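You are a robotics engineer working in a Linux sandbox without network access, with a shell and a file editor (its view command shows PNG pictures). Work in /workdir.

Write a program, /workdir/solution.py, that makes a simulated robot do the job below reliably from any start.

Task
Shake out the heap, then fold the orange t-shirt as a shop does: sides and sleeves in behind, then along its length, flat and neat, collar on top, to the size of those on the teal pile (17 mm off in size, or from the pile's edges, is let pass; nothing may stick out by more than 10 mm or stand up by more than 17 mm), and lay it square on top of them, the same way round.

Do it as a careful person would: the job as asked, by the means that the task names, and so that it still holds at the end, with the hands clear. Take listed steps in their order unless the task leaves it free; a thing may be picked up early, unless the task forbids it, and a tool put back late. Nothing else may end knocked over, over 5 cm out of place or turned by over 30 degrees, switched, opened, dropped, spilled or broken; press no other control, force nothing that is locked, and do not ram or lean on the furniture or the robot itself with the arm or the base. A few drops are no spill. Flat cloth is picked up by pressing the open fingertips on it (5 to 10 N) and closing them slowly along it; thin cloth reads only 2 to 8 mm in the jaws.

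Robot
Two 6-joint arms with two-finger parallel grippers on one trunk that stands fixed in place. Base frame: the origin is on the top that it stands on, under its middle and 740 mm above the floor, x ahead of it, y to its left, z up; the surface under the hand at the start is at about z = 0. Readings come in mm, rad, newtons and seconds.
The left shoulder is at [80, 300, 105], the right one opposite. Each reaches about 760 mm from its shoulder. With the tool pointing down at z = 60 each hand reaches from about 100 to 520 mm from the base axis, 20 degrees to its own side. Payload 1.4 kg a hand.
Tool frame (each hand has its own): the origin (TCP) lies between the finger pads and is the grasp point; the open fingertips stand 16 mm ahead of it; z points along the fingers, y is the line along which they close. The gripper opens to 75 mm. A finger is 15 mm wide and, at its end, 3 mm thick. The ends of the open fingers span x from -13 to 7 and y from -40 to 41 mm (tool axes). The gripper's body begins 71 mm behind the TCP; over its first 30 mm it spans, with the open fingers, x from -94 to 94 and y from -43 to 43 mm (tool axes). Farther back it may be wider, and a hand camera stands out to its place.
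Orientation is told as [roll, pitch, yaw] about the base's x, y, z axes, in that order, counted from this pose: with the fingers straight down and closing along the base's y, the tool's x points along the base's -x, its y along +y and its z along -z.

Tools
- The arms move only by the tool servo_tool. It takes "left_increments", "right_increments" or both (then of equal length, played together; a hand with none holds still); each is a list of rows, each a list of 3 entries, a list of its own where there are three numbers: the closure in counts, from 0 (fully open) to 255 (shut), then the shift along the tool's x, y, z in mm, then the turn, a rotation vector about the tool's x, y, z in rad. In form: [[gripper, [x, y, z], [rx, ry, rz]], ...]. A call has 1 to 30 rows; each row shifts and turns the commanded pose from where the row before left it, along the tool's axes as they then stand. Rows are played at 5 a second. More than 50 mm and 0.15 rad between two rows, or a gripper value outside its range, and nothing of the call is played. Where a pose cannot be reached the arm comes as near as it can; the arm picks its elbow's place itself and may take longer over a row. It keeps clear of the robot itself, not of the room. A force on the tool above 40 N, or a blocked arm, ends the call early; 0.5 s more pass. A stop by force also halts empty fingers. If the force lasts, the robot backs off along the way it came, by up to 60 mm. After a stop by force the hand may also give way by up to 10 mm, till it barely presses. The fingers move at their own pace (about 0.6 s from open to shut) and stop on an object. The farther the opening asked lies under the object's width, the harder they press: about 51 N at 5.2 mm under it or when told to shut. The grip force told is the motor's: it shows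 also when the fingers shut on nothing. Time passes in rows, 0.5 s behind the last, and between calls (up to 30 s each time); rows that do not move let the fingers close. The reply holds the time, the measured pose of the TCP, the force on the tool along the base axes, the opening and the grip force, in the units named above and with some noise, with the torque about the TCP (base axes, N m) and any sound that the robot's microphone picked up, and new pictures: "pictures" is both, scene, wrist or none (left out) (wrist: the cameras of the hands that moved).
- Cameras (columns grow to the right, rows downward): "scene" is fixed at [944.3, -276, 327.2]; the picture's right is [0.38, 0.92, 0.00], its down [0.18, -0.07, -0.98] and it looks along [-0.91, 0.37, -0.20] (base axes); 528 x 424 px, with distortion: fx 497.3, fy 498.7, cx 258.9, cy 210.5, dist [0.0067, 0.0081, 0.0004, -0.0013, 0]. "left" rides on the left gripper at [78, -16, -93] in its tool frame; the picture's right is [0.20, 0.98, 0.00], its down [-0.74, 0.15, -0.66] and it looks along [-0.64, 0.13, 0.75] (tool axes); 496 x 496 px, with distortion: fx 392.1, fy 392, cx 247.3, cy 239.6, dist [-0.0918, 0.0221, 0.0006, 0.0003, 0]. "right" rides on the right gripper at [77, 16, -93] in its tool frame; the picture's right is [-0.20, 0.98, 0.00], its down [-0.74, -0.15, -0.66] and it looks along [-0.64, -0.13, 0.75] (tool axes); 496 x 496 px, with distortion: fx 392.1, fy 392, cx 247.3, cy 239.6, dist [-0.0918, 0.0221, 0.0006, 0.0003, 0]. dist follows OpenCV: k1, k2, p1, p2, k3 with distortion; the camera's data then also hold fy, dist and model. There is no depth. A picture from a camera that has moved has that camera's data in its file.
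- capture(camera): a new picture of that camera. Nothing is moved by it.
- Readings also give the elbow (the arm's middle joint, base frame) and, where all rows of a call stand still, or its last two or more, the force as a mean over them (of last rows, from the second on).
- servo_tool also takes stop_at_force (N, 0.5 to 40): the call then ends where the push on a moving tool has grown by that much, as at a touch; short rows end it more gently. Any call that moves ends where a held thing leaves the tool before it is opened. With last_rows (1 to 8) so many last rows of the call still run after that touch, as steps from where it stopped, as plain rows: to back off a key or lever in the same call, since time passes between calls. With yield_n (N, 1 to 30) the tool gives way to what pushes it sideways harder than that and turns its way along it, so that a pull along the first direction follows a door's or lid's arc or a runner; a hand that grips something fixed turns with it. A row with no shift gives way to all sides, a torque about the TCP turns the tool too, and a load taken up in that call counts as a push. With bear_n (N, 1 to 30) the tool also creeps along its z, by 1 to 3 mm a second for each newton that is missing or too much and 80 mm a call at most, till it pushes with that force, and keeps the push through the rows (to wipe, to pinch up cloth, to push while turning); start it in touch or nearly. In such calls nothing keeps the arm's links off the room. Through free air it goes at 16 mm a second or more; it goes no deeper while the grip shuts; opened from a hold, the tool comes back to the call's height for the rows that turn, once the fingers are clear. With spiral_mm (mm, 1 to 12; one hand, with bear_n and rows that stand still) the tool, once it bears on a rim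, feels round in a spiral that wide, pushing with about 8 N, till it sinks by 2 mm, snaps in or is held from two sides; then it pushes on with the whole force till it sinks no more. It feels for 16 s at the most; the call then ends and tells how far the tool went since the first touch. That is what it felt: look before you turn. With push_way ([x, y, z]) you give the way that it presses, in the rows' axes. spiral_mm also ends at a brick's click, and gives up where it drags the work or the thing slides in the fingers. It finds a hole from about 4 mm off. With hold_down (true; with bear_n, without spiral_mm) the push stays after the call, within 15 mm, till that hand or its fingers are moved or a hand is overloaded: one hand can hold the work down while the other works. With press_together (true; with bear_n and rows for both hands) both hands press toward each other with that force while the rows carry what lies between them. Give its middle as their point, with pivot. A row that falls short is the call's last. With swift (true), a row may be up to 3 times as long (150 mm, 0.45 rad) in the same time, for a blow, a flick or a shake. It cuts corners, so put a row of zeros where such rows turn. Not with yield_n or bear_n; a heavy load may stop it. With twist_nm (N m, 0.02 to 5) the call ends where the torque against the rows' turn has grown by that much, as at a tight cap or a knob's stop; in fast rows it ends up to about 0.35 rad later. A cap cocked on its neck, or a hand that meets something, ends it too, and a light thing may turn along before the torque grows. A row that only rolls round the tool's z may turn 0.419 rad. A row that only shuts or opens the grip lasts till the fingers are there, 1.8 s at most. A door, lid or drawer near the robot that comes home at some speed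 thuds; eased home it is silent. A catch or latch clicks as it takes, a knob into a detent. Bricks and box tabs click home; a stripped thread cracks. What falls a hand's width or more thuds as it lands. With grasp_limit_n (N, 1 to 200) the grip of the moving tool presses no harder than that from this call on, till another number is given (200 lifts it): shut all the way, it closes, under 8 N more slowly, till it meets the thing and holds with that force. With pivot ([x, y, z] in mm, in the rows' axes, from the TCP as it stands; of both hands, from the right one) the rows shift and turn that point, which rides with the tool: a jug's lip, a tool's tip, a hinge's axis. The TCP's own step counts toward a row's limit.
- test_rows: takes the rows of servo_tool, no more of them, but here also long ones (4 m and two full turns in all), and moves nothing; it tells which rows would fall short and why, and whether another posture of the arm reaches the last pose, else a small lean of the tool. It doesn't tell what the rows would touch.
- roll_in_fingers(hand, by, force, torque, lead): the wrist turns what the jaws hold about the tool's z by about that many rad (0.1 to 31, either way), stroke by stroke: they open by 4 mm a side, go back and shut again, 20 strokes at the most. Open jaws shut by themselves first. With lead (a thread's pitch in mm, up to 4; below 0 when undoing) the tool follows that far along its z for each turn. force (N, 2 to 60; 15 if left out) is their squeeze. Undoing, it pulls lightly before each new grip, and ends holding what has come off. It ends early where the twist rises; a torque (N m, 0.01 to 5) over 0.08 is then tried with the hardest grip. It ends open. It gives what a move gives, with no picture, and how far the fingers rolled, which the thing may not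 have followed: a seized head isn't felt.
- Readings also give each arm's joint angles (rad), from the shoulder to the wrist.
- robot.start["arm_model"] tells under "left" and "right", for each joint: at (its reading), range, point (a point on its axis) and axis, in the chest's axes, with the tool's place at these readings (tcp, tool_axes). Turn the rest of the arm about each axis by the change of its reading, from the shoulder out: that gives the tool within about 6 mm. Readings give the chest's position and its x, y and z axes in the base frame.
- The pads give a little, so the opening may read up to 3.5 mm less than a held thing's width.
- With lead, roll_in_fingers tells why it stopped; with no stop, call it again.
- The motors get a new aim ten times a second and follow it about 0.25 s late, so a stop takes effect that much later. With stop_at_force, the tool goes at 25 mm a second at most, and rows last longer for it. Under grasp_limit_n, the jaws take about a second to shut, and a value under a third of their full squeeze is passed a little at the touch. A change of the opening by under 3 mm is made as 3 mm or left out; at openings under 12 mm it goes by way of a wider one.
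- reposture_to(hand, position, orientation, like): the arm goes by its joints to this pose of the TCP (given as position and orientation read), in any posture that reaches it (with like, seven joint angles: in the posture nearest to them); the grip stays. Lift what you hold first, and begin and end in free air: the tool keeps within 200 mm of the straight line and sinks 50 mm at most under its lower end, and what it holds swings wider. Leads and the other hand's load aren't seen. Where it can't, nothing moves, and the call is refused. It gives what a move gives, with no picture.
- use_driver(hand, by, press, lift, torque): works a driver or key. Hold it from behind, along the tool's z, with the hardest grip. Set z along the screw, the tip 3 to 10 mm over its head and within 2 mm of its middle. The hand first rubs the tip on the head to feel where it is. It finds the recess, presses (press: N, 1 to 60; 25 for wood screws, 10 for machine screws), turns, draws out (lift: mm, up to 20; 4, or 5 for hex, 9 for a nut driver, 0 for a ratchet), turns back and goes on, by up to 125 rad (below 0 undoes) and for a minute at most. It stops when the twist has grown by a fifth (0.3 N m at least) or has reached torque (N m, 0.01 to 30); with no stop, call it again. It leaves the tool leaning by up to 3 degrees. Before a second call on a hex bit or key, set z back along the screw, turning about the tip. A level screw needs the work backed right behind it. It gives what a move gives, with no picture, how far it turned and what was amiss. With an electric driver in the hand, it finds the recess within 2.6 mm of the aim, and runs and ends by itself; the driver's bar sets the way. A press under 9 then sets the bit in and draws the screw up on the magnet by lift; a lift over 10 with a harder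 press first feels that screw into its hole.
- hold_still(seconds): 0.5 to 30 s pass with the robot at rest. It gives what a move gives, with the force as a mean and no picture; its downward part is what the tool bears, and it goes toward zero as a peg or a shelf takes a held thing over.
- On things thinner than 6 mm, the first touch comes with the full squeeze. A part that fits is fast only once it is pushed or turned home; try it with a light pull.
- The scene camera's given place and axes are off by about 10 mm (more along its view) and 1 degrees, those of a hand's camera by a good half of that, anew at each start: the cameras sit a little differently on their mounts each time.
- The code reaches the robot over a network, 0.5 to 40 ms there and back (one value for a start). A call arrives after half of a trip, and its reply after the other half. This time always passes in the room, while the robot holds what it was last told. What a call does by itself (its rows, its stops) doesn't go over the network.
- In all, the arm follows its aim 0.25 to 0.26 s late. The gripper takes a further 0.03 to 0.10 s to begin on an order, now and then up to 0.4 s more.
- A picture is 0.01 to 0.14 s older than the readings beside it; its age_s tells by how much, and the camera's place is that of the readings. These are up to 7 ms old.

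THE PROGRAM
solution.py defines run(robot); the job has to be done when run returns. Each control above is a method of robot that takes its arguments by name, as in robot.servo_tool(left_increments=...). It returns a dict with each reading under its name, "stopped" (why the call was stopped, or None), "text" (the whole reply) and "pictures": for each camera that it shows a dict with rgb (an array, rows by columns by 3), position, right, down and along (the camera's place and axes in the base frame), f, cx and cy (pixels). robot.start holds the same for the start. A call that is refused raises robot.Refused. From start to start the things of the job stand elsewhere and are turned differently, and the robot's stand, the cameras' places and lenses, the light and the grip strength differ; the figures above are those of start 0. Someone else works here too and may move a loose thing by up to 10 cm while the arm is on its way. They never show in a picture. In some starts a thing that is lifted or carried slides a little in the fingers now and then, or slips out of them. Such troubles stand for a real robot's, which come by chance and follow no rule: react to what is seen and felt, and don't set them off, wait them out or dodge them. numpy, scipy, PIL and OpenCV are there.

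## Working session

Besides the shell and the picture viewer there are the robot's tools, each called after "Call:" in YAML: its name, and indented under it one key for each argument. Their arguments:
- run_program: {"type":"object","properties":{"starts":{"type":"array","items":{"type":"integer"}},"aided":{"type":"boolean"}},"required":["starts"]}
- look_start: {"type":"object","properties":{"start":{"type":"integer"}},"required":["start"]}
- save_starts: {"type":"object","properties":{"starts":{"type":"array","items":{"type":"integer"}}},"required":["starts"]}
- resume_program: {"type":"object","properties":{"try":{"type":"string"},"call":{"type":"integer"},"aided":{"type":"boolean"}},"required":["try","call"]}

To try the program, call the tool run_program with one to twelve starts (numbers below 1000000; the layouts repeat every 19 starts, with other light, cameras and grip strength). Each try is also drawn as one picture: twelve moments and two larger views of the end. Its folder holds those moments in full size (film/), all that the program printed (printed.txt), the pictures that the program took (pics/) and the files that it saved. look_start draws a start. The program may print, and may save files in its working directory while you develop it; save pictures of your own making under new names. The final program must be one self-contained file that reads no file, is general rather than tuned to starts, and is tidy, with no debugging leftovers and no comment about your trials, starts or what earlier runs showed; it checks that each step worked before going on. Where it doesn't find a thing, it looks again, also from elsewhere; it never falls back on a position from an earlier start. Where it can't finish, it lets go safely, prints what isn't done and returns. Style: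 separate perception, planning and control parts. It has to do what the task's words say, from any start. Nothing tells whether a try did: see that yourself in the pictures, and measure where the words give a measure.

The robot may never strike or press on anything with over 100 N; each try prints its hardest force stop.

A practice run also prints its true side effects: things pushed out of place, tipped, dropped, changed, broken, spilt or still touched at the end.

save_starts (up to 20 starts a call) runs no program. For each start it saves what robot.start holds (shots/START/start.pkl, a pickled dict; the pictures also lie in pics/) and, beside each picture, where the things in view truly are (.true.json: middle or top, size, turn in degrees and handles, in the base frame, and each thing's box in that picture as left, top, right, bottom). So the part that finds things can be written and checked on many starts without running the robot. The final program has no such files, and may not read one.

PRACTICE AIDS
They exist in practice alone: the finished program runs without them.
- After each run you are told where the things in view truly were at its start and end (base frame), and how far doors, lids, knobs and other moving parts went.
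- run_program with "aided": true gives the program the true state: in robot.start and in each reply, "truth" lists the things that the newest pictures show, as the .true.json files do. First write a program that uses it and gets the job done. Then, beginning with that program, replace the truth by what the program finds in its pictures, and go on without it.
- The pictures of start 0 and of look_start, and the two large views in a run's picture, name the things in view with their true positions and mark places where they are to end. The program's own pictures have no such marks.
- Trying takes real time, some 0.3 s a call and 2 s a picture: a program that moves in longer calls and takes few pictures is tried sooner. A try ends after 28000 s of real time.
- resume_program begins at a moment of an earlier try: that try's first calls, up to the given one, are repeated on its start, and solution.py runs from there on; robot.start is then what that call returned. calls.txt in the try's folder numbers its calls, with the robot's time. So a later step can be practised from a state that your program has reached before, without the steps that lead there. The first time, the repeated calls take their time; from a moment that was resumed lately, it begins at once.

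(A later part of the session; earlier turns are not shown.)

View /workdir/tmp.png

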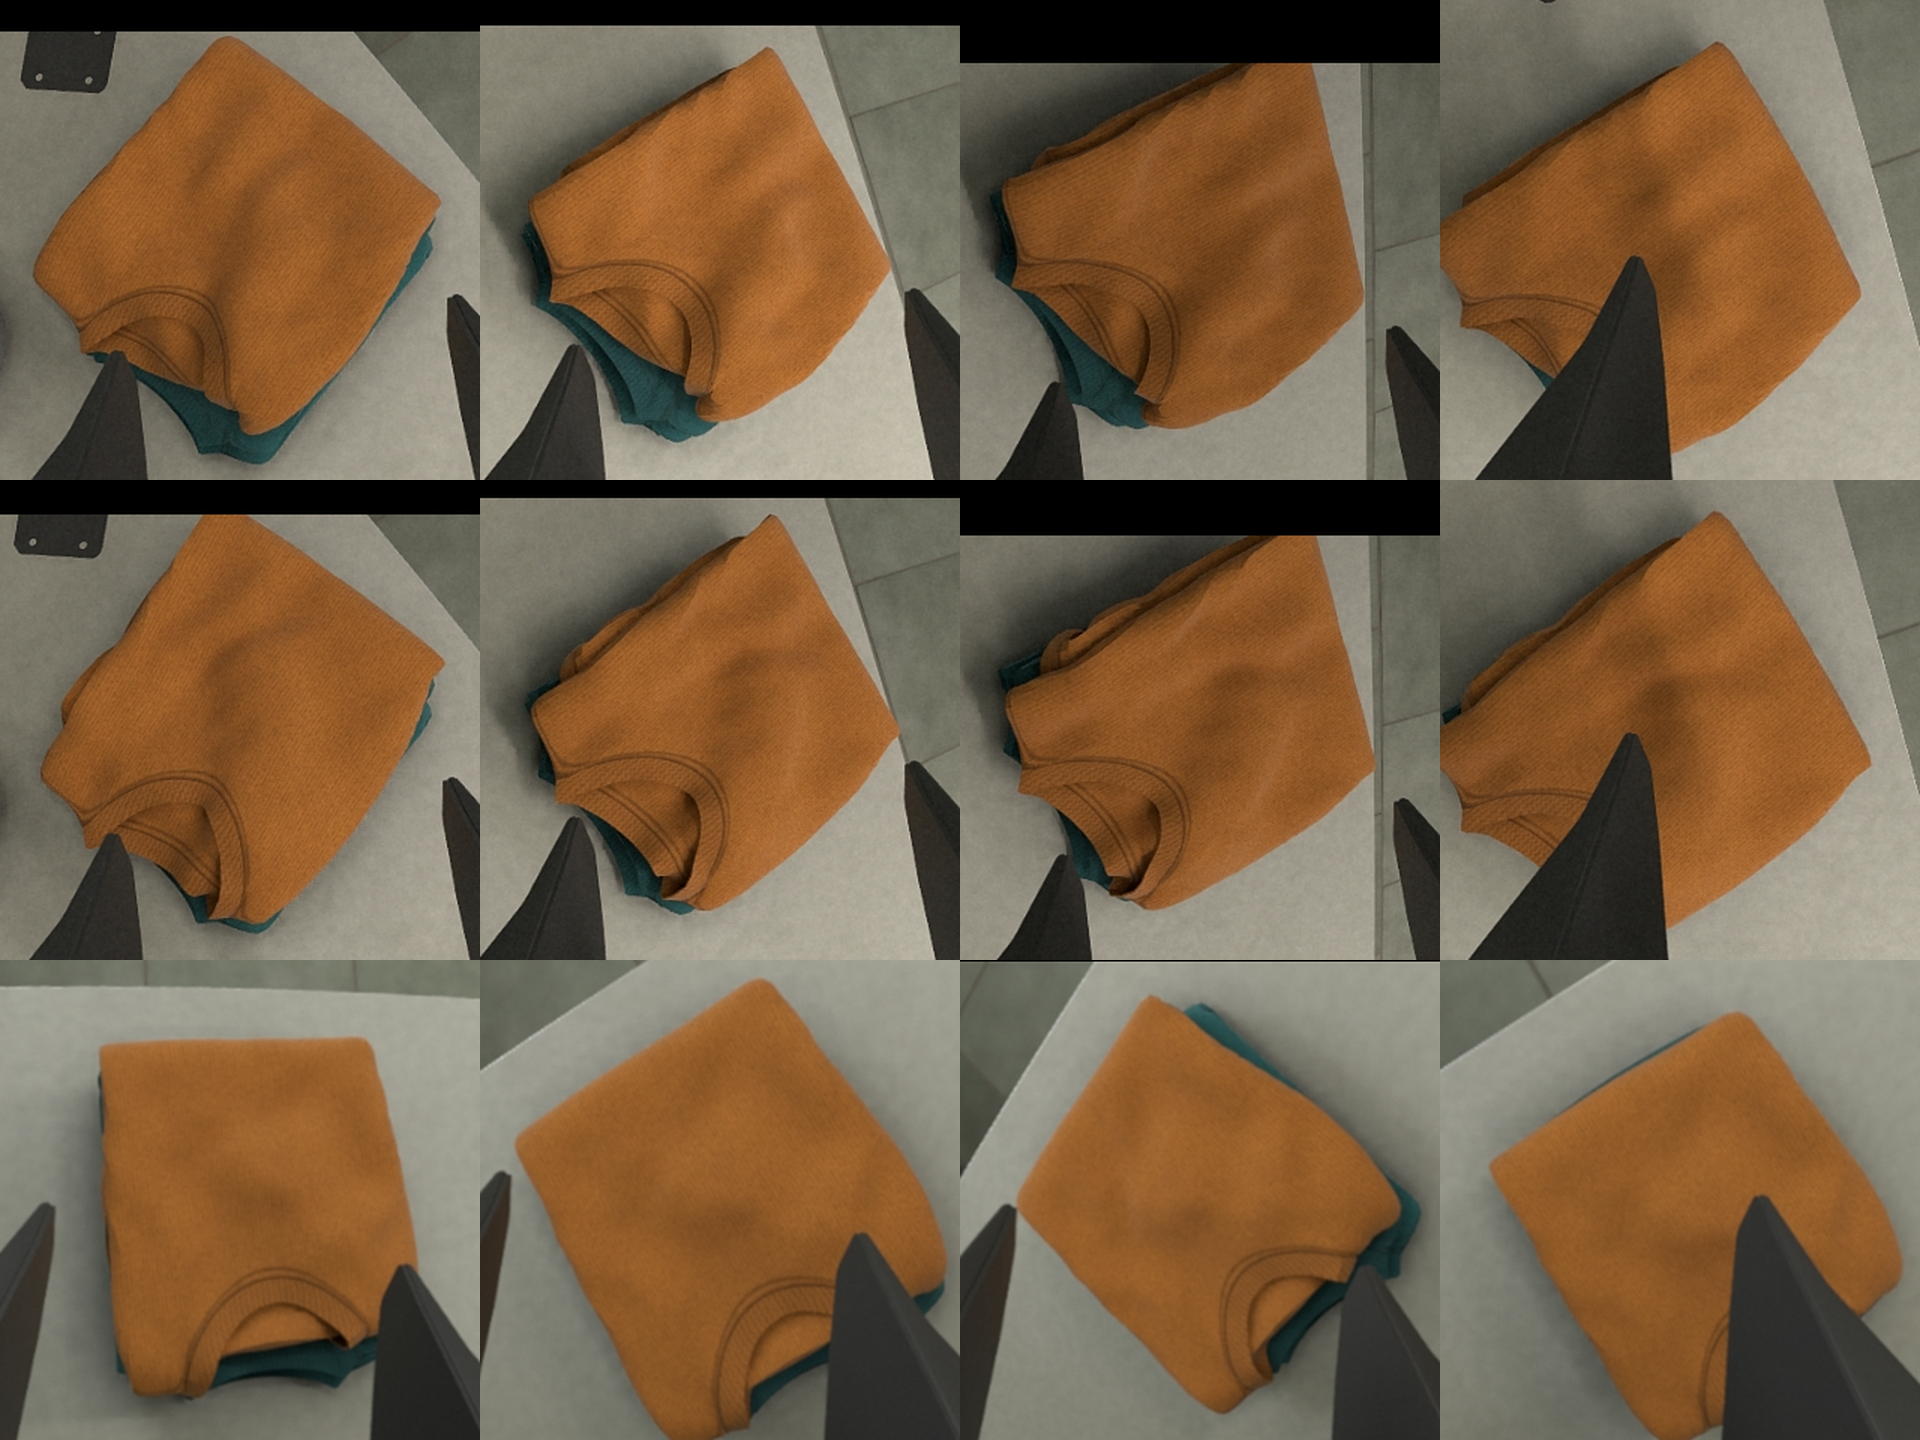

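```bash
cd /workdir; grep -H "move<nudge" runs/052_*/log.txt | sed 's/runs.052_start//; s/.log.txt://; s/ *t=.*real=[0-9]*//' | cut -c1-150; grep -E "scoop|<lay_on" runs/052_start73/log.txt | cut -c1-170 | tail -22
```

```text
63  [240] move<nudge<finish l aim[339.3 535.9  49. ] off[-3.   0.3 -1.9] z[  -1   -1 -100] F[ 0.1  0.7 -0.7] e=1.45 w=60.1 
63  [241] move<nudge<finish l aim[341.5 515.   50.3] off[-3.8  0.5  0.5] z[  -1   -1 -100] F[1.3 1.2 0.7] e=1.52 w=60.1 
63  [242] move<nudge<finish l aim[341.5 546.   50.3] off[-0.7 -3.2  4.6] z[   1    1 -100] F[-0.6 -1.5 -0.1] e=1.42 w=60.1 
67  [233] move<nudge<finish l aim[201.5 308.2  49. ] off[-2.1 -2.4 -3. ] z[  -1    1 -100] F[ 0.   0.  -1.2] e=2.38 w=60.0 
67  [234] move<nudge<finish l aim[213.3 331.3  51.1] off[-4.6 -3.4 -4.8] z[  -2    1 -100] F[-1.  -0.6 -0.7] e=2.33 w=60.0 
67  [235] move<nudge<finish l aim[199.8 303.4  51.1] off[ 1.7 -0.2 -2.2] z[  -1    0 -100] F[0.7 1.1 1. ] e=2.37 w=60.0 
67  [246] move<nudge<finish l aim[196.  314.2  49. ] off[-3.3 -1.8 -4.1] z[  -2    1 -100] F[ 0.5 -1.2  0.3] e=2.39 w=60.0 
67  [247] move<nudge<finish l aim[208.  335.5  51.9] off[-5.4 -3.4 -4.3] z[  -3    1 -100] F[-0.5 -0.2  0.9] e=2.34 w=60.0 
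67  [248] move<nudge<finish l aim[194.5 307.6  51.8] off[ 1.5  0.8 -2.9] z[  -2    0 -100] F[1.4 0.7 0.6] e=2.38 w=60.0 
67  [259] move<nudge<finish l aim[196.4 315.7  49. ] off[-1.6 -2.6 -2.8] z[  -1    1 -100] F[ 0.2 -0.4  0.3] e=2.39 w=60.0 
67  [260] move<nudge<finish l aim[206.9 336.9  51. ] off[-5.  -3.4 -4.7] z[  -2    1 -100] F[-1.2 -1.1 -0.1] e=2.35 w=60.0 
67  [261] move<nudge<finish l aim[193.4 308.9  51. ] off[ 1.9  1.  -2.5] z[  -2    1 -100] F[-0.1  0.2 -0.4] e=2.38 w=60.0 
68  [232] move<nudge<finish l aim[295.6 447.4  49. ] off[0.1 1.1 0.2] z[   0    0 -100] F[0.5 1.3 0.3] e=1.95 w=59.8 
68  [233] move<nudge<finish l aim[304.2 423.7  48.9] off[ 0.7  1.3 -2. ] z[   0    0 -100] F[1.2 1.1 0.1] e=1.98 w=59.8 
68  [234] move<nudge<finish l aim[293.3 452.7  48.9] off[-0.3 -4.1 -1.8] z[   0    0 -100] F[-0.4 -1.   0.5] e=1.96 w=59.8 
73  [264] move<nudge<finish r aim[103.7 115.8  49. ] off[-2.   4.3  3. ] z[   0    0 -100] F[-0.2  1.7 -0.8] e=1.38 w=60.1 
73  [265] move<nudge<finish r aim[127.6  99.9  46.9] off[-3.1  5.2 -1.4] z[   0    0 -100] F[-1.1  2.1  0.7] e=1.44 w=60.1 
73  [266] move<nudge<finish r aim[100.7 115.3  46.9] off[1.5 1.6 1.9] z[   0    1 -100] F[ 0.8 -1.7  0. ] e=1.41 w=60.1 
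73  [283] move<nudge<finish r aim[103.6 106.7  49. ] off[-0.8  3.8  1.9] z[   0   -1 -100] F[0.1 1.  0.9] e=1.42 w=60.1 
73  [284] move<nudge<finish r aim[124.1  92.6  47.7] off[-2.8  4.7 -3.1] z[   0   -1 -100] F[-0.4  1.8  0.6] e=1.49 w=60.1 
73  [285] move<nudge<finish r aim[ 97.2 108.   47.7] off[1.6 2.9 2.1] z[   0    1 -100] F[-1.2 -3.8 -1.1] e=1.45 w=60.1 
75  [213] move<nudge<finish r aim[263.8 -16.   49. ] off[-0.1  1.3  1.3] z[   0    0 -100] F[ 0.2  0.4 -0.3] e=1.69 w=59.5 
75  [214] move<nudge<finish r aim[248.1   0.8  48.1] off[-0.9 -1.  -0. ] z[   0    0 -100] F[-0.2 -1.4  0.3] e=1.68 w=59.5 
75  [215] move<nudge<finish r aim[268.7 -22.3  48.1] off[-1.7  3.1 -0.9] z[   0   -1 -100] F[0.6 1.4 0.7] e=1.69 w=59.5 
75  [227] move<nudge<finish r aim[266.  -8.  49.] off[-0.3  0.2  3.5] z[   0    0 -100] F[-0.8 -0.1  0.1] e=1.65 w=59.5 
75  [228] move<nudge<finish r aim[252.4   7.4  46.5] off[-0.5 -1.2  1.8] z[   0    0 -100] F[ 0.1 -1.9  0.4] e=1.65 w=59.5 
75  [229] move<nudge<finish r aim[273.  -15.8  46.5] off[-0.   1.9 -0.4] z[   0    0 -100] F[0.3 1.9 0. ] e=1.66 w=59.5 
  [228] travel<begin<lay_on_pile     t=623.7 real=2332 r aim[ 375.4 -231.7   96.6] off[ 3.5 -2.4  2.3] z[ 64  70 -32] F[ 0.5  0.1 -0.2] e=2.54 w=53.9 
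  [229] move<descend<scoop           t=625.0 real=2336 l aim[474.8 -70.9  36.6] off[-0.2 -1.4  6. ] z[-26 -92 -30] F[-1.5  0.6 -0.6] e=0.57 w=53.9 
  [229] move<descend<scoop           t=625.0 real=2336 r aim[ 375.4 -231.7   36.6] off[2.5 0.7 2.2] z[ 64  70 -32] F[-0.6  0.5  0.2] e=2.63 w=53.9 
  [230] move<scoop<lay_on_pile       t=628.7 real=2377 l aim[ 455.7 -103.3   16.1] off[ 4.1 -1.6 11.5] z[-30 -90 -31] F[ 0.5 -1.2  3.1] e=0.53 w=53.6 
  [230] move<scoop<lay_on_pile       t=628.7 real=2377 r aim[ 399.4 -202.6   21. ] off[9.  2.7 9.3] z[ 65  69 -32] F[1.5 1.6 1.4] e=2.60 w=53.9 
  [231] move<scoop<lay_on_pile       t=630.9 real=2408 l aim[459.8 -94.  -12.3] off[ 0.8 -4.2 19.8] z[-25 -86 -44] F[-0.1 -0.1  2.1] e=0.51 w=8.7 
  [231] move<scoop<lay_on_pile       t=630.9 real=2408 r aim[ 390.4 -209.7   -7.6] off[ 9.6  4.8 16.6] z[ 70  56 -44] F[0.4 0.4 2.9] e=2.67 w=8.1 
  [232] move<glide<scoop             t=632.4 real=2434 l aim[459.6 -97.1  23. ] off[ 0.6 -2.   0.5] z[-29 -89 -34] F[-0.1  0.4  0. ] e=0.50 w=8.7 
  [232] move<glide<scoop             t=632.4 real=2434 r aim[ 395.2 -208.    23.1] off[-0.2  2.9 -1.1] z[ 65  66 -36] F[0.4 0.2 1.1] e=2.64 w=7.8 
R   scoop 232 True [8.7, 7.8] {'left': np.float64(1.1102230246251565e-16), 'right': np.float64(0.20000000000000007)}
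  [233] move<glide<lay_on_pile       t=634.6 real=2464 l aim[ 449.  -115.4   65. ] off[ 3.7 -1.4  1.9] z[-38 -92 -14] F[-3.4  0.4  0.1] e=0.50 w=8.7 
  [233] move<glide<lay_on_pile       t=634.6 real=2464 r aim[ 407.  -190.3   65. ] off[-1.4  1.7 -4.2] z[ 52  51 -68] F[-0.2 -0.5 -1.1] e=2.28 w=7.8 
  [234] move<glide<lay_on_pile       t=636.6 real=2486 l aim[ 449.  -115.4  170. ] off[  4.   -0.8 -13. ] z[-35 -93 -12] F[ 4.8 -1.   0.4] e=0.57 w=8.7 
  [234] move<glide<lay_on_pile       t=636.6 real=2486 r aim[ 407.  -190.3  170. ] off[-0.1  0.9 -2.2] z[ 52  51 -68] F[ 1.2 -0.3 -0.6] e=1.93 w=7.8 
  [235] move<glide<lay_on_pile       t=642.1 real=2553 l aim[197.2 133.4 170. ] off[ 1.7 -0.  -3.5] z[ 36 -20 -91] F[-0.2  0.3 -1.2] e=2.09 w=8.4 
  [235] move<glide<lay_on_pile       t=642.1 real=2553 r aim[271.5  90.6 169.8] off[1.3 0.9 2. ] z[-40  61 -68] F[ 0.5 -1.1  0.1] e=0.83 w=7.8 
  [236] move<glide<lay_on_pile       t=644.2 real=2574 l aim[181.2 105.7 102. ] off[0.3 0.5 2.5] z[ 36 -20 -91] F[ 0.3 -0.4 -0.7] e=2.34 w=8.4 
  [236] move<glide<lay_on_pile       t=644.2 real=2574 r aim[255.8  62.9 102. ] off[ 0.   1.1 -0.4] z[-51  52 -69] F[-0.1 -0.1  0.6] e=1.09 w=7.4 
  [237] move<glide<lay_on_pile       t=646.2 real=2594 l aim[162.8 113.6  58.2] off[ 3.1 -0.7  2.5] z[ 31 -19 -93] F[ 0.4 -0.3  0.9] e=2.49 w=8.4 
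  [237] move<glide<lay_on_pile       t=646.2 real=2594 r aim[272.1  50.4  60.2] off[-1.3  2.7  5.5] z[-62  60 -51] F[-1.5 -0.2  1. ] e=1.10 w=7.4 
  [238] move<slip_out<lay_on_pile    t=649.0 real=2615 l aim[124.6 134.5 145.6] off[ 0.4  0.1 -4.8] z[ 19 -13 -97] F[ 0.8  0.8 -1.7] e=2.13 w=25.7 
  [238] move<slip_out<lay_on_pile    t=649.0 real=2615 r aim[306.   20.9 148.4] off[-0.   6.  -3.5] z[-43  70 -57] F[3.3 0.7 0. ] e=1.10 w=25.7 
```

```bash
cd /workdir && ls && wc -l src/*.py && cat src/b3_moves.py
```

```text
__pycache__
all_scene.png
cache
dev
pics
runs
shots
sol_v1_eligible.py
solution.py
src
src_030
src_bak_ctx10
src_bak_ctx11
src_bak_ctx9
start0
tmp.png
tmp1.png
tmp2.png
   190 src/a_head.py
   209 src/b2_plan.py
   283 src/b3_moves.py
   112 src/b4_room.py
   400 src/b_percept.py
   249 src/c_control.py
   172 src/e_skills.py
   290 src/f_job.py
   136 src/x_dev.py
  2041 total


# ---------------------------------------------------------------- planning: the hands' courses

SIDES = {"left": 1, "right": -1}


@dataclass
class Jaws:
    """A hand at a side edge of a piece of cloth (side: 1 toward +v, -1 toward -v).

    The tips are at u, z, and v out from the middle. The fingers lean from straight down toward
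    the middle, and roll about their own axis. They turn toward +u by toe within the plane of
    the pads, and by skew about the vertical. Care tells how closely these angles have to be met,
    and hold how closely the edge that lies in the fingers has to keep its way.
    """
    frame: Frame
    side: int
    u: float
    v: float
    z: float
    lean: float
    roll: float = 0.0
    toe: float = 0.0
    skew: float = 0.0
    opening: float = 0.0
    care: float = 1.0
    hold: float = 0.0

    def goal(self):
        along, across = Frame(self.frame.origin, self.frame.angle + self.side * self.skew).axes
        ahead, inward = lifted(along, 0), lifted(-self.side * across, 0)
        pointing = np.sin(self.lean) * inward - np.cos(self.lean) * UP
        pointing = np.cos(self.toe) * pointing + np.sin(self.toe) * ahead
        closing = np.cos(self.lean) * inward + np.sin(self.lean) * UP
        closing = -self.side * (np.cos(self.roll) * closing - np.sin(self.roll) * ahead)
        closing = unit(closing - pointing * (closing @ pointing))
        edge = lifted(self.frame.axes[0], 0)
        edge_in_tool = np.array([cross(closing, pointing), closing, pointing]) @ edge
        return Goal(lifted(self.frame.world([self.u, self.side * self.v]), self.z),
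                    [(TOOL_Z, pointing, 30 * self.care), (TOOL_Y, closing, 60 * self.care),
                     (edge_in_tool, edge, self.hold)], self.opening)

    def moved(self, out=0.0, up=0.0):
        """Drawn back along the fingers till it is so much farther out, and raised."""
        return replace(self, u=self.u - out * np.tan(self.skew), v=self.v + out, z=self.z + up)

    def opened(self, opening):
        """At another opening, with the lower fingertip in the same place."""
        half = (opening - self.opening) / 2
        return replace(self.moved(-half * np.cos(self.lean) * np.cos(self.skew), half * np.sin(self.lean)),
                       opening=opening)

    def toward(self, other, steps):
        """Even steps from here to another pose."""
        def numbers(jaws, angle):
            return np.r_[jaws.frame.origin, angle, jaws.u, jaws.v, jaws.z,
                         jaws.lean, jaws.roll, jaws.toe, jaws.skew, jaws.opening, jaws.care, jaws.hold]

        angle = self.frame.angle
        ends = numbers(self, angle), numbers(other, angle + wrap(other.frame.angle - angle))
        return [Jaws(Frame(row[:2], row[2]), self.side, *row[3:]) for row in np.linspace(*ends, steps + 1)[1:]]


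def goals_of(poses):
    return {hand: [jaws.goal() for jaws in course] for hand, course in poses.items()}


def upright(tip, across, opening):
    """Fingers straight down, closing along a level line."""
    return Goal(tip, [(TOOL_Y, lifted(across, 0), 150), (TOOL_Z, -UP, 20)], opening)


class SideFold:
    """One side and its sleeve folded in: the hand pinches the cuff and lays it across the back."""
    CUFF = np.array([119.0, 246.8])         # the place on the cuff's edge that is taken
    OUTWARD = unit([0.54, 0.84])
    SLEEVE = np.array([125.0, 225.0])
    SPAN, MARGIN, EASY = 29.0, 4.0, 6.0
    ORDER = (-1, 1)

    def __init__(self, side):
        self.side, mirror = side, np.array([1, side])
        self.line, self.land = (86.0, 14.0) if side == self.ORDER[0] else (81.0, 22.0)
        self.outward, self.sleeve = self.OUTWARD * mirror, self.SLEEVE * mirror
        self.inner = self.CUFF * mirror - (self.SPAN + self.MARGIN) * self.outward
        self.edge = np.array([self.outward[1], -self.outward[0]])
        self.onward = self.outward * [-1, 1]

    def grip(self, sleeve, share_open):
        """The inner finger stays in its place while the outer one closes on it."""
        middle = sleeve.world(self.inner + self.outward * self.SPAN * share_open / 2)
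        return upright(lifted(middle, 2.0), self.outward @ sleeve.axes, self.SPAN * share_open)

    def course(self, shirt, sleeve, tool, start, held, steps):
        """Goals over the shirt for a tool that stands at the start and holds this point of the pattern."""
        end = shirt.world([held[0] - 15, self.side * (2 * self.line + 10) - held[1]])
        first = bearing(self.edge @ sleeve.axes)
        swing = wrap(bearing((self.edge * [1, -1]) @ shirt.axes) - first)
        edge_in_tool, goals = tool.T @ lifted(heading(first), 0), []
        for time in np.linspace(0, 1, steps + 1)[1:]:
            share, rise = (1 - np.cos(np.pi * time)) / 2, np.sin(np.pi * time)
            tip = lifted(start + share * (end - start) + 20 * rise * shirt.axes[0], 4 + (self.land - 4) * time + 50 * rise)
            pointing = unit(lifted(np.tan(0.7 * time) * self.onward @ shirt.axes, -1))
            goals.append(Goal(tip, [(edge_in_tool, lifted(heading(first + swing * share), 0), 40),
                                    (TOOL_Z, pointing, 20)]))
        return goals

    def outline(self, shirt):
        """The whole move in a few goals."""
        across = lifted(self.outward @ shirt.axes, 0)
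        tool = np.c_[cross(across, -UP), across, -UP]
        return [self.grip(shirt, 0.5)] + self.course(shirt, shirt, tool, shirt.world(self.inner), self.inner, 5)

    def plan(self, postures, shirt, limit):
        """The least cost, and the hand that does it at that."""
        return min((postures.search({hand: self.outline(shirt)}, limit)[0], hand) for hand in HANDS)


class CollarFold:
    """The strip folded in half: both hands pinch its shoulders and take them over to the hem."""
    GRIP_U, LEAN, OPENING, MARGIN, BITE = 48.0, 0.5, 36.0, 7.0, 9.0
    HEIGHT, BEYOND, POWER, EASY = 105.0, 44.0, 2.2, 24.0

    def __init__(self, strip):
        self.length = strip.length
        self.open = {hand: Jaws(strip.collar, side, self.GRIP_U, strip.width / 2 + self.MARGIN, 1.0, self.LEAN, np.pi)
                     .opened(self.OPENING) for hand, side in SIDES.items()}
        self.held = {hand: replace(jaws, v=strip.width / 2 - self.BITE, z=24.0, lean=0.6, opening=0.0)
                     for hand, jaws in self.open.items()}

    def arch(self, steps):
        """Over to the hem, rolling with the cloth."""
        courses = {hand: [] for hand in HANDS}
        for (hand, held), angle in itertools.product(self.held.items(), np.linspace(0, np.pi, steps + 1)[1:]):
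            foot = held.z if angle < np.pi / 2 else 26.0
            way = heading(angle) / np.linalg.norm(heading(angle), self.POWER)
            courses[hand].append(replace(
                held, u=held.u + (self.length + self.BEYOND - 2 * held.u) * (1 - way[0]) / 2,
                z=foot + (self.HEIGHT - foot) * way[1], lean=np.interp(angle, [0, 1.57, 3.14], [held.lean, 1.2, 1.15]),
                roll=np.interp(angle, [0, 1.57, 2.3, 3.14], [np.pi, 1.57, 1.1, 0.1])))
        return courses

    def outline(self):
        arch = self.arch(8)
        return goals_of({hand: [self.open[hand], self.held[hand]] + arch[hand] + [arch[hand][-1].moved(40, 6)]
                         for hand in HANDS})


class Carry:
    """The packet taken by the middle of its sides and carried slack, so that it hangs as a stiff trough."""
    LEAN, OPENING, GAP, BITE, GIVE, DEEPER, PUSH = 1.25, 54.0, 12.0, 22.0, 7.0, 16.0, 1.5
    GRIP_U, SLACK, HEIGHT, HOLD, EASY = -6.0, 20.0, 170.0, 150.0, 25.0
    LEAD = np.array([8.0, -6.0])            # the packet settles short of where the hands lay it
    SHALLOWER = 0.045                       # an arm gets so much less far under it for each mm of its greater reach
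    AHEAD = 34.0                            # its drooping end touches first, so it is laid away from that end
    STRETCH = 3.0                           # by which the cloth and the arm give before a drawn packet follows
    TOES = np.arange(-0.6, 0.85, 0.2)

    def __init__(self, arms, packet, pile, toes, inset=0.0):
        half = min(packet.width, pile.width - 9) / 2 - inset        # its upper half may overhang the lower one
        self.arms, self.gap = arms, self.GAP + packet.width / 2 - half
        self.edge = {hand: Jaws(packet.frame, SIDES[hand], self.GRIP_U - (self.BITE - self.GIVE) * np.tan(toe), half, 1.0,
                                self.LEAN, skew=toe) for hand, toe in toes.items()}
        self.held = {hand: edge.moved(-self.BITE, 22.0) for hand, edge in self.edge.items()}
        left, right = (np.linalg.norm(packet.frame.world([0, side * half]) - arms[hand].foot) for hand, side in SIDES.items())
        place = pile.frame.at(self.LEAD + [0, self.SHALLOWER * (left - right)])
        self.square = {hand: Jaws(place, SIDES[hand], self.GRIP_U, half - self.BITE, PILE_TOP + 18, 1.2,
                                  toe=toe, care=0.5, hold=self.HOLD) for hand, toe in toes.items()}
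        self.laid = self.within_reach(self.square)

    @classmethod
    def best_toes(cls, postures, packet, pile):
        """How each hand best stands at its side of the pile: as nearly square as its arm allows."""
        def outline(toes):
            return cls(postures.arms, packet, pile, toes).outline()

        def alone(hand, toe):
            return min((option[0] for option in postures.beginnings(hand, outline({hand: toe})[hand])), default=np.inf)

        left, right = ({toe: alone(hand, toe) for toe in cls.TOES} for hand in HANDS)
        least = {pair: 10 * np.abs(pair).sum() + max(left[pair[0]], right[pair[1]])
                 for pair in itertools.product(cls.TOES, repeat=2)}
        lowest, best = np.inf, None
        for pair in sorted(least, key=least.get)[:40]:
            if least[pair] < lowest:
                total = 10 * np.abs(pair).sum() + postures.search(outline(dict(zip(HANDS, pair))))[0]
                if total < lowest:
                    lowest, best = total, dict(zip(HANDS, pair))
        return best

    def within_reach(self, poses):
        """These poses, shifted together as far as it takes for both arms to reach them."""
        shift = sum(self.arms[hand].overreach(jaws.goal().tip) for hand, jaws in poses.items())
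        return {hand: replace(jaws, frame=Frame(jaws.frame.origin - shift, jaws.frame.angle)) for hand, jaws in poses.items()}

    def short_hand(self):
        """The hand that can't reach its side of the pile, if there is one."""
        return next((hand for hand, jaws in self.square.items()
                     if np.linalg.norm(self.arms[hand].overreach(jaws.goal().tip)) > 4), None)

    def scooping(self, depth, up=0.0, share_open=1.0):
        """The hands with their lower fingers so far in under the packet's sides."""
        return {hand: replace(edge.moved(-depth, up).opened(self.OPENING * share_open), care=4 if share_open == 1 else 1)
                for hand, edge in self.edge.items()}

    def slack(self, poses, z, ahead=0.0):
        return self.within_reach({hand: replace(jaws, u=jaws.u + ahead, v=jaws.v - self.SLACK, z=z, lean=0.8, skew=0.0,
                                                toe=self.laid[hand].toe, care=0.4, hold=self.HOLD)
                                  for hand, jaws in poses.items()})

    def outline(self):
        up, over = self.slack(self.held, self.HEIGHT), self.slack(self.laid, self.HEIGHT, self.AHEAD)
        return goals_of({hand: [self.scooping(-self.gap)[hand], self.scooping(self.BITE + self.DEEPER)[hand], up[hand]]
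                         + up[hand].toward(over[hand], 4) + [laid, replace(laid.moved(40, 10), hold=0.0)]
                         for hand, laid in self.laid.items()})


@dataclass
class Slide:
    """Cloth pressed and taken along over the table from one frame to another.

    Presses: for each hand, its point and the bearing of its fingers' line, in the cloth's frame.
    """
    start: Frame
    end: Frame
    presses: dict
    z: float
    opening: float = FULL_OPEN

    @property
    def radius(self):
        return max(130.0, *(np.linalg.norm(point) for point, _ in self.presses.values()))

    def courses(self, steps):
        return {hand: [upright(lifted(frame.world(point), self.z), heading(frame.angle + line), self.opening)
                       for frame in self.start.toward(self.end, steps)] for hand, (point, line) in self.presses.items()}

    def outline(self):
        return self.courses(2 + int(abs(self.end.angle - self.start.angle) / 0.7))


@dataclass
class Nudge:
    """An edge that overhangs the pile pushed in, with the open fingers standing side by side along it.

    The frame lies where that edge belongs, with its u pointing away from the pile.
    """
    frame: Frame
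    overhang: float
    OPENING, HALF_FINGER, GAP, GIVE, Z = 60.0, 3.0, 18.0, 7.0, PILE_TOP + 7

    @classmethod
    def needed(cls, pile, points, let_pass):
        """Nudges for the sides and the folded end of a shirt that covers these points."""
        nudges = []
        for angle, depth, span in ((np.pi / 2, pile.width, pile.length), (-np.pi / 2, pile.width, pile.length),
                                   (0.0, pile.length, pile.width)):
            stations = np.linspace(-0.4, 0.4, 17) * span
            back, front = side_edges(points, pile.frame.at([0, 0], angle - np.pi / 2), stations).T
            edge = np.clip(np.median(front - back), depth - 6, depth + 8) / 2 if angle else depth / 2
            if front.max() - depth / 2 > let_pass and front.max() - edge > 3:
                along = np.average(stations, weights=np.maximum(front - edge, 0) ** 2)
                along = np.clip(along, -span / 2 + 55, span / 2 - 55)
                nudges.append(cls(pile.frame.at([0, 0], angle).at([edge, -along]), front.max() - edge))
        return nudges

    def goal(self, out):
        """The fingers' sides so far outside the edge's place."""
        return upright(lifted(self.frame.world([out + self.HALF_FINGER, 0]), self.Z), self.frame.axes[1], self.OPENING)

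    def outline(self):
        return [self.goal(self.overhang + self.GAP), self.goal(-self.GIVE)]


def in_pairs(spots):
    """Each spot on a piece, after its mirror image on the other side."""
    return np.reshape([[u, side * v] for u, v in spots for side in (-1, 1)], (-1, 2))


def pile_as_balls(pile):
    spots = itertools.product(np.linspace(-95, 95, 5), np.linspace(-75, 75, 4))
    return np.array([[*pile.frame.world(spot), PILE_TOP - 25, 30.0] for spot in spots])
```

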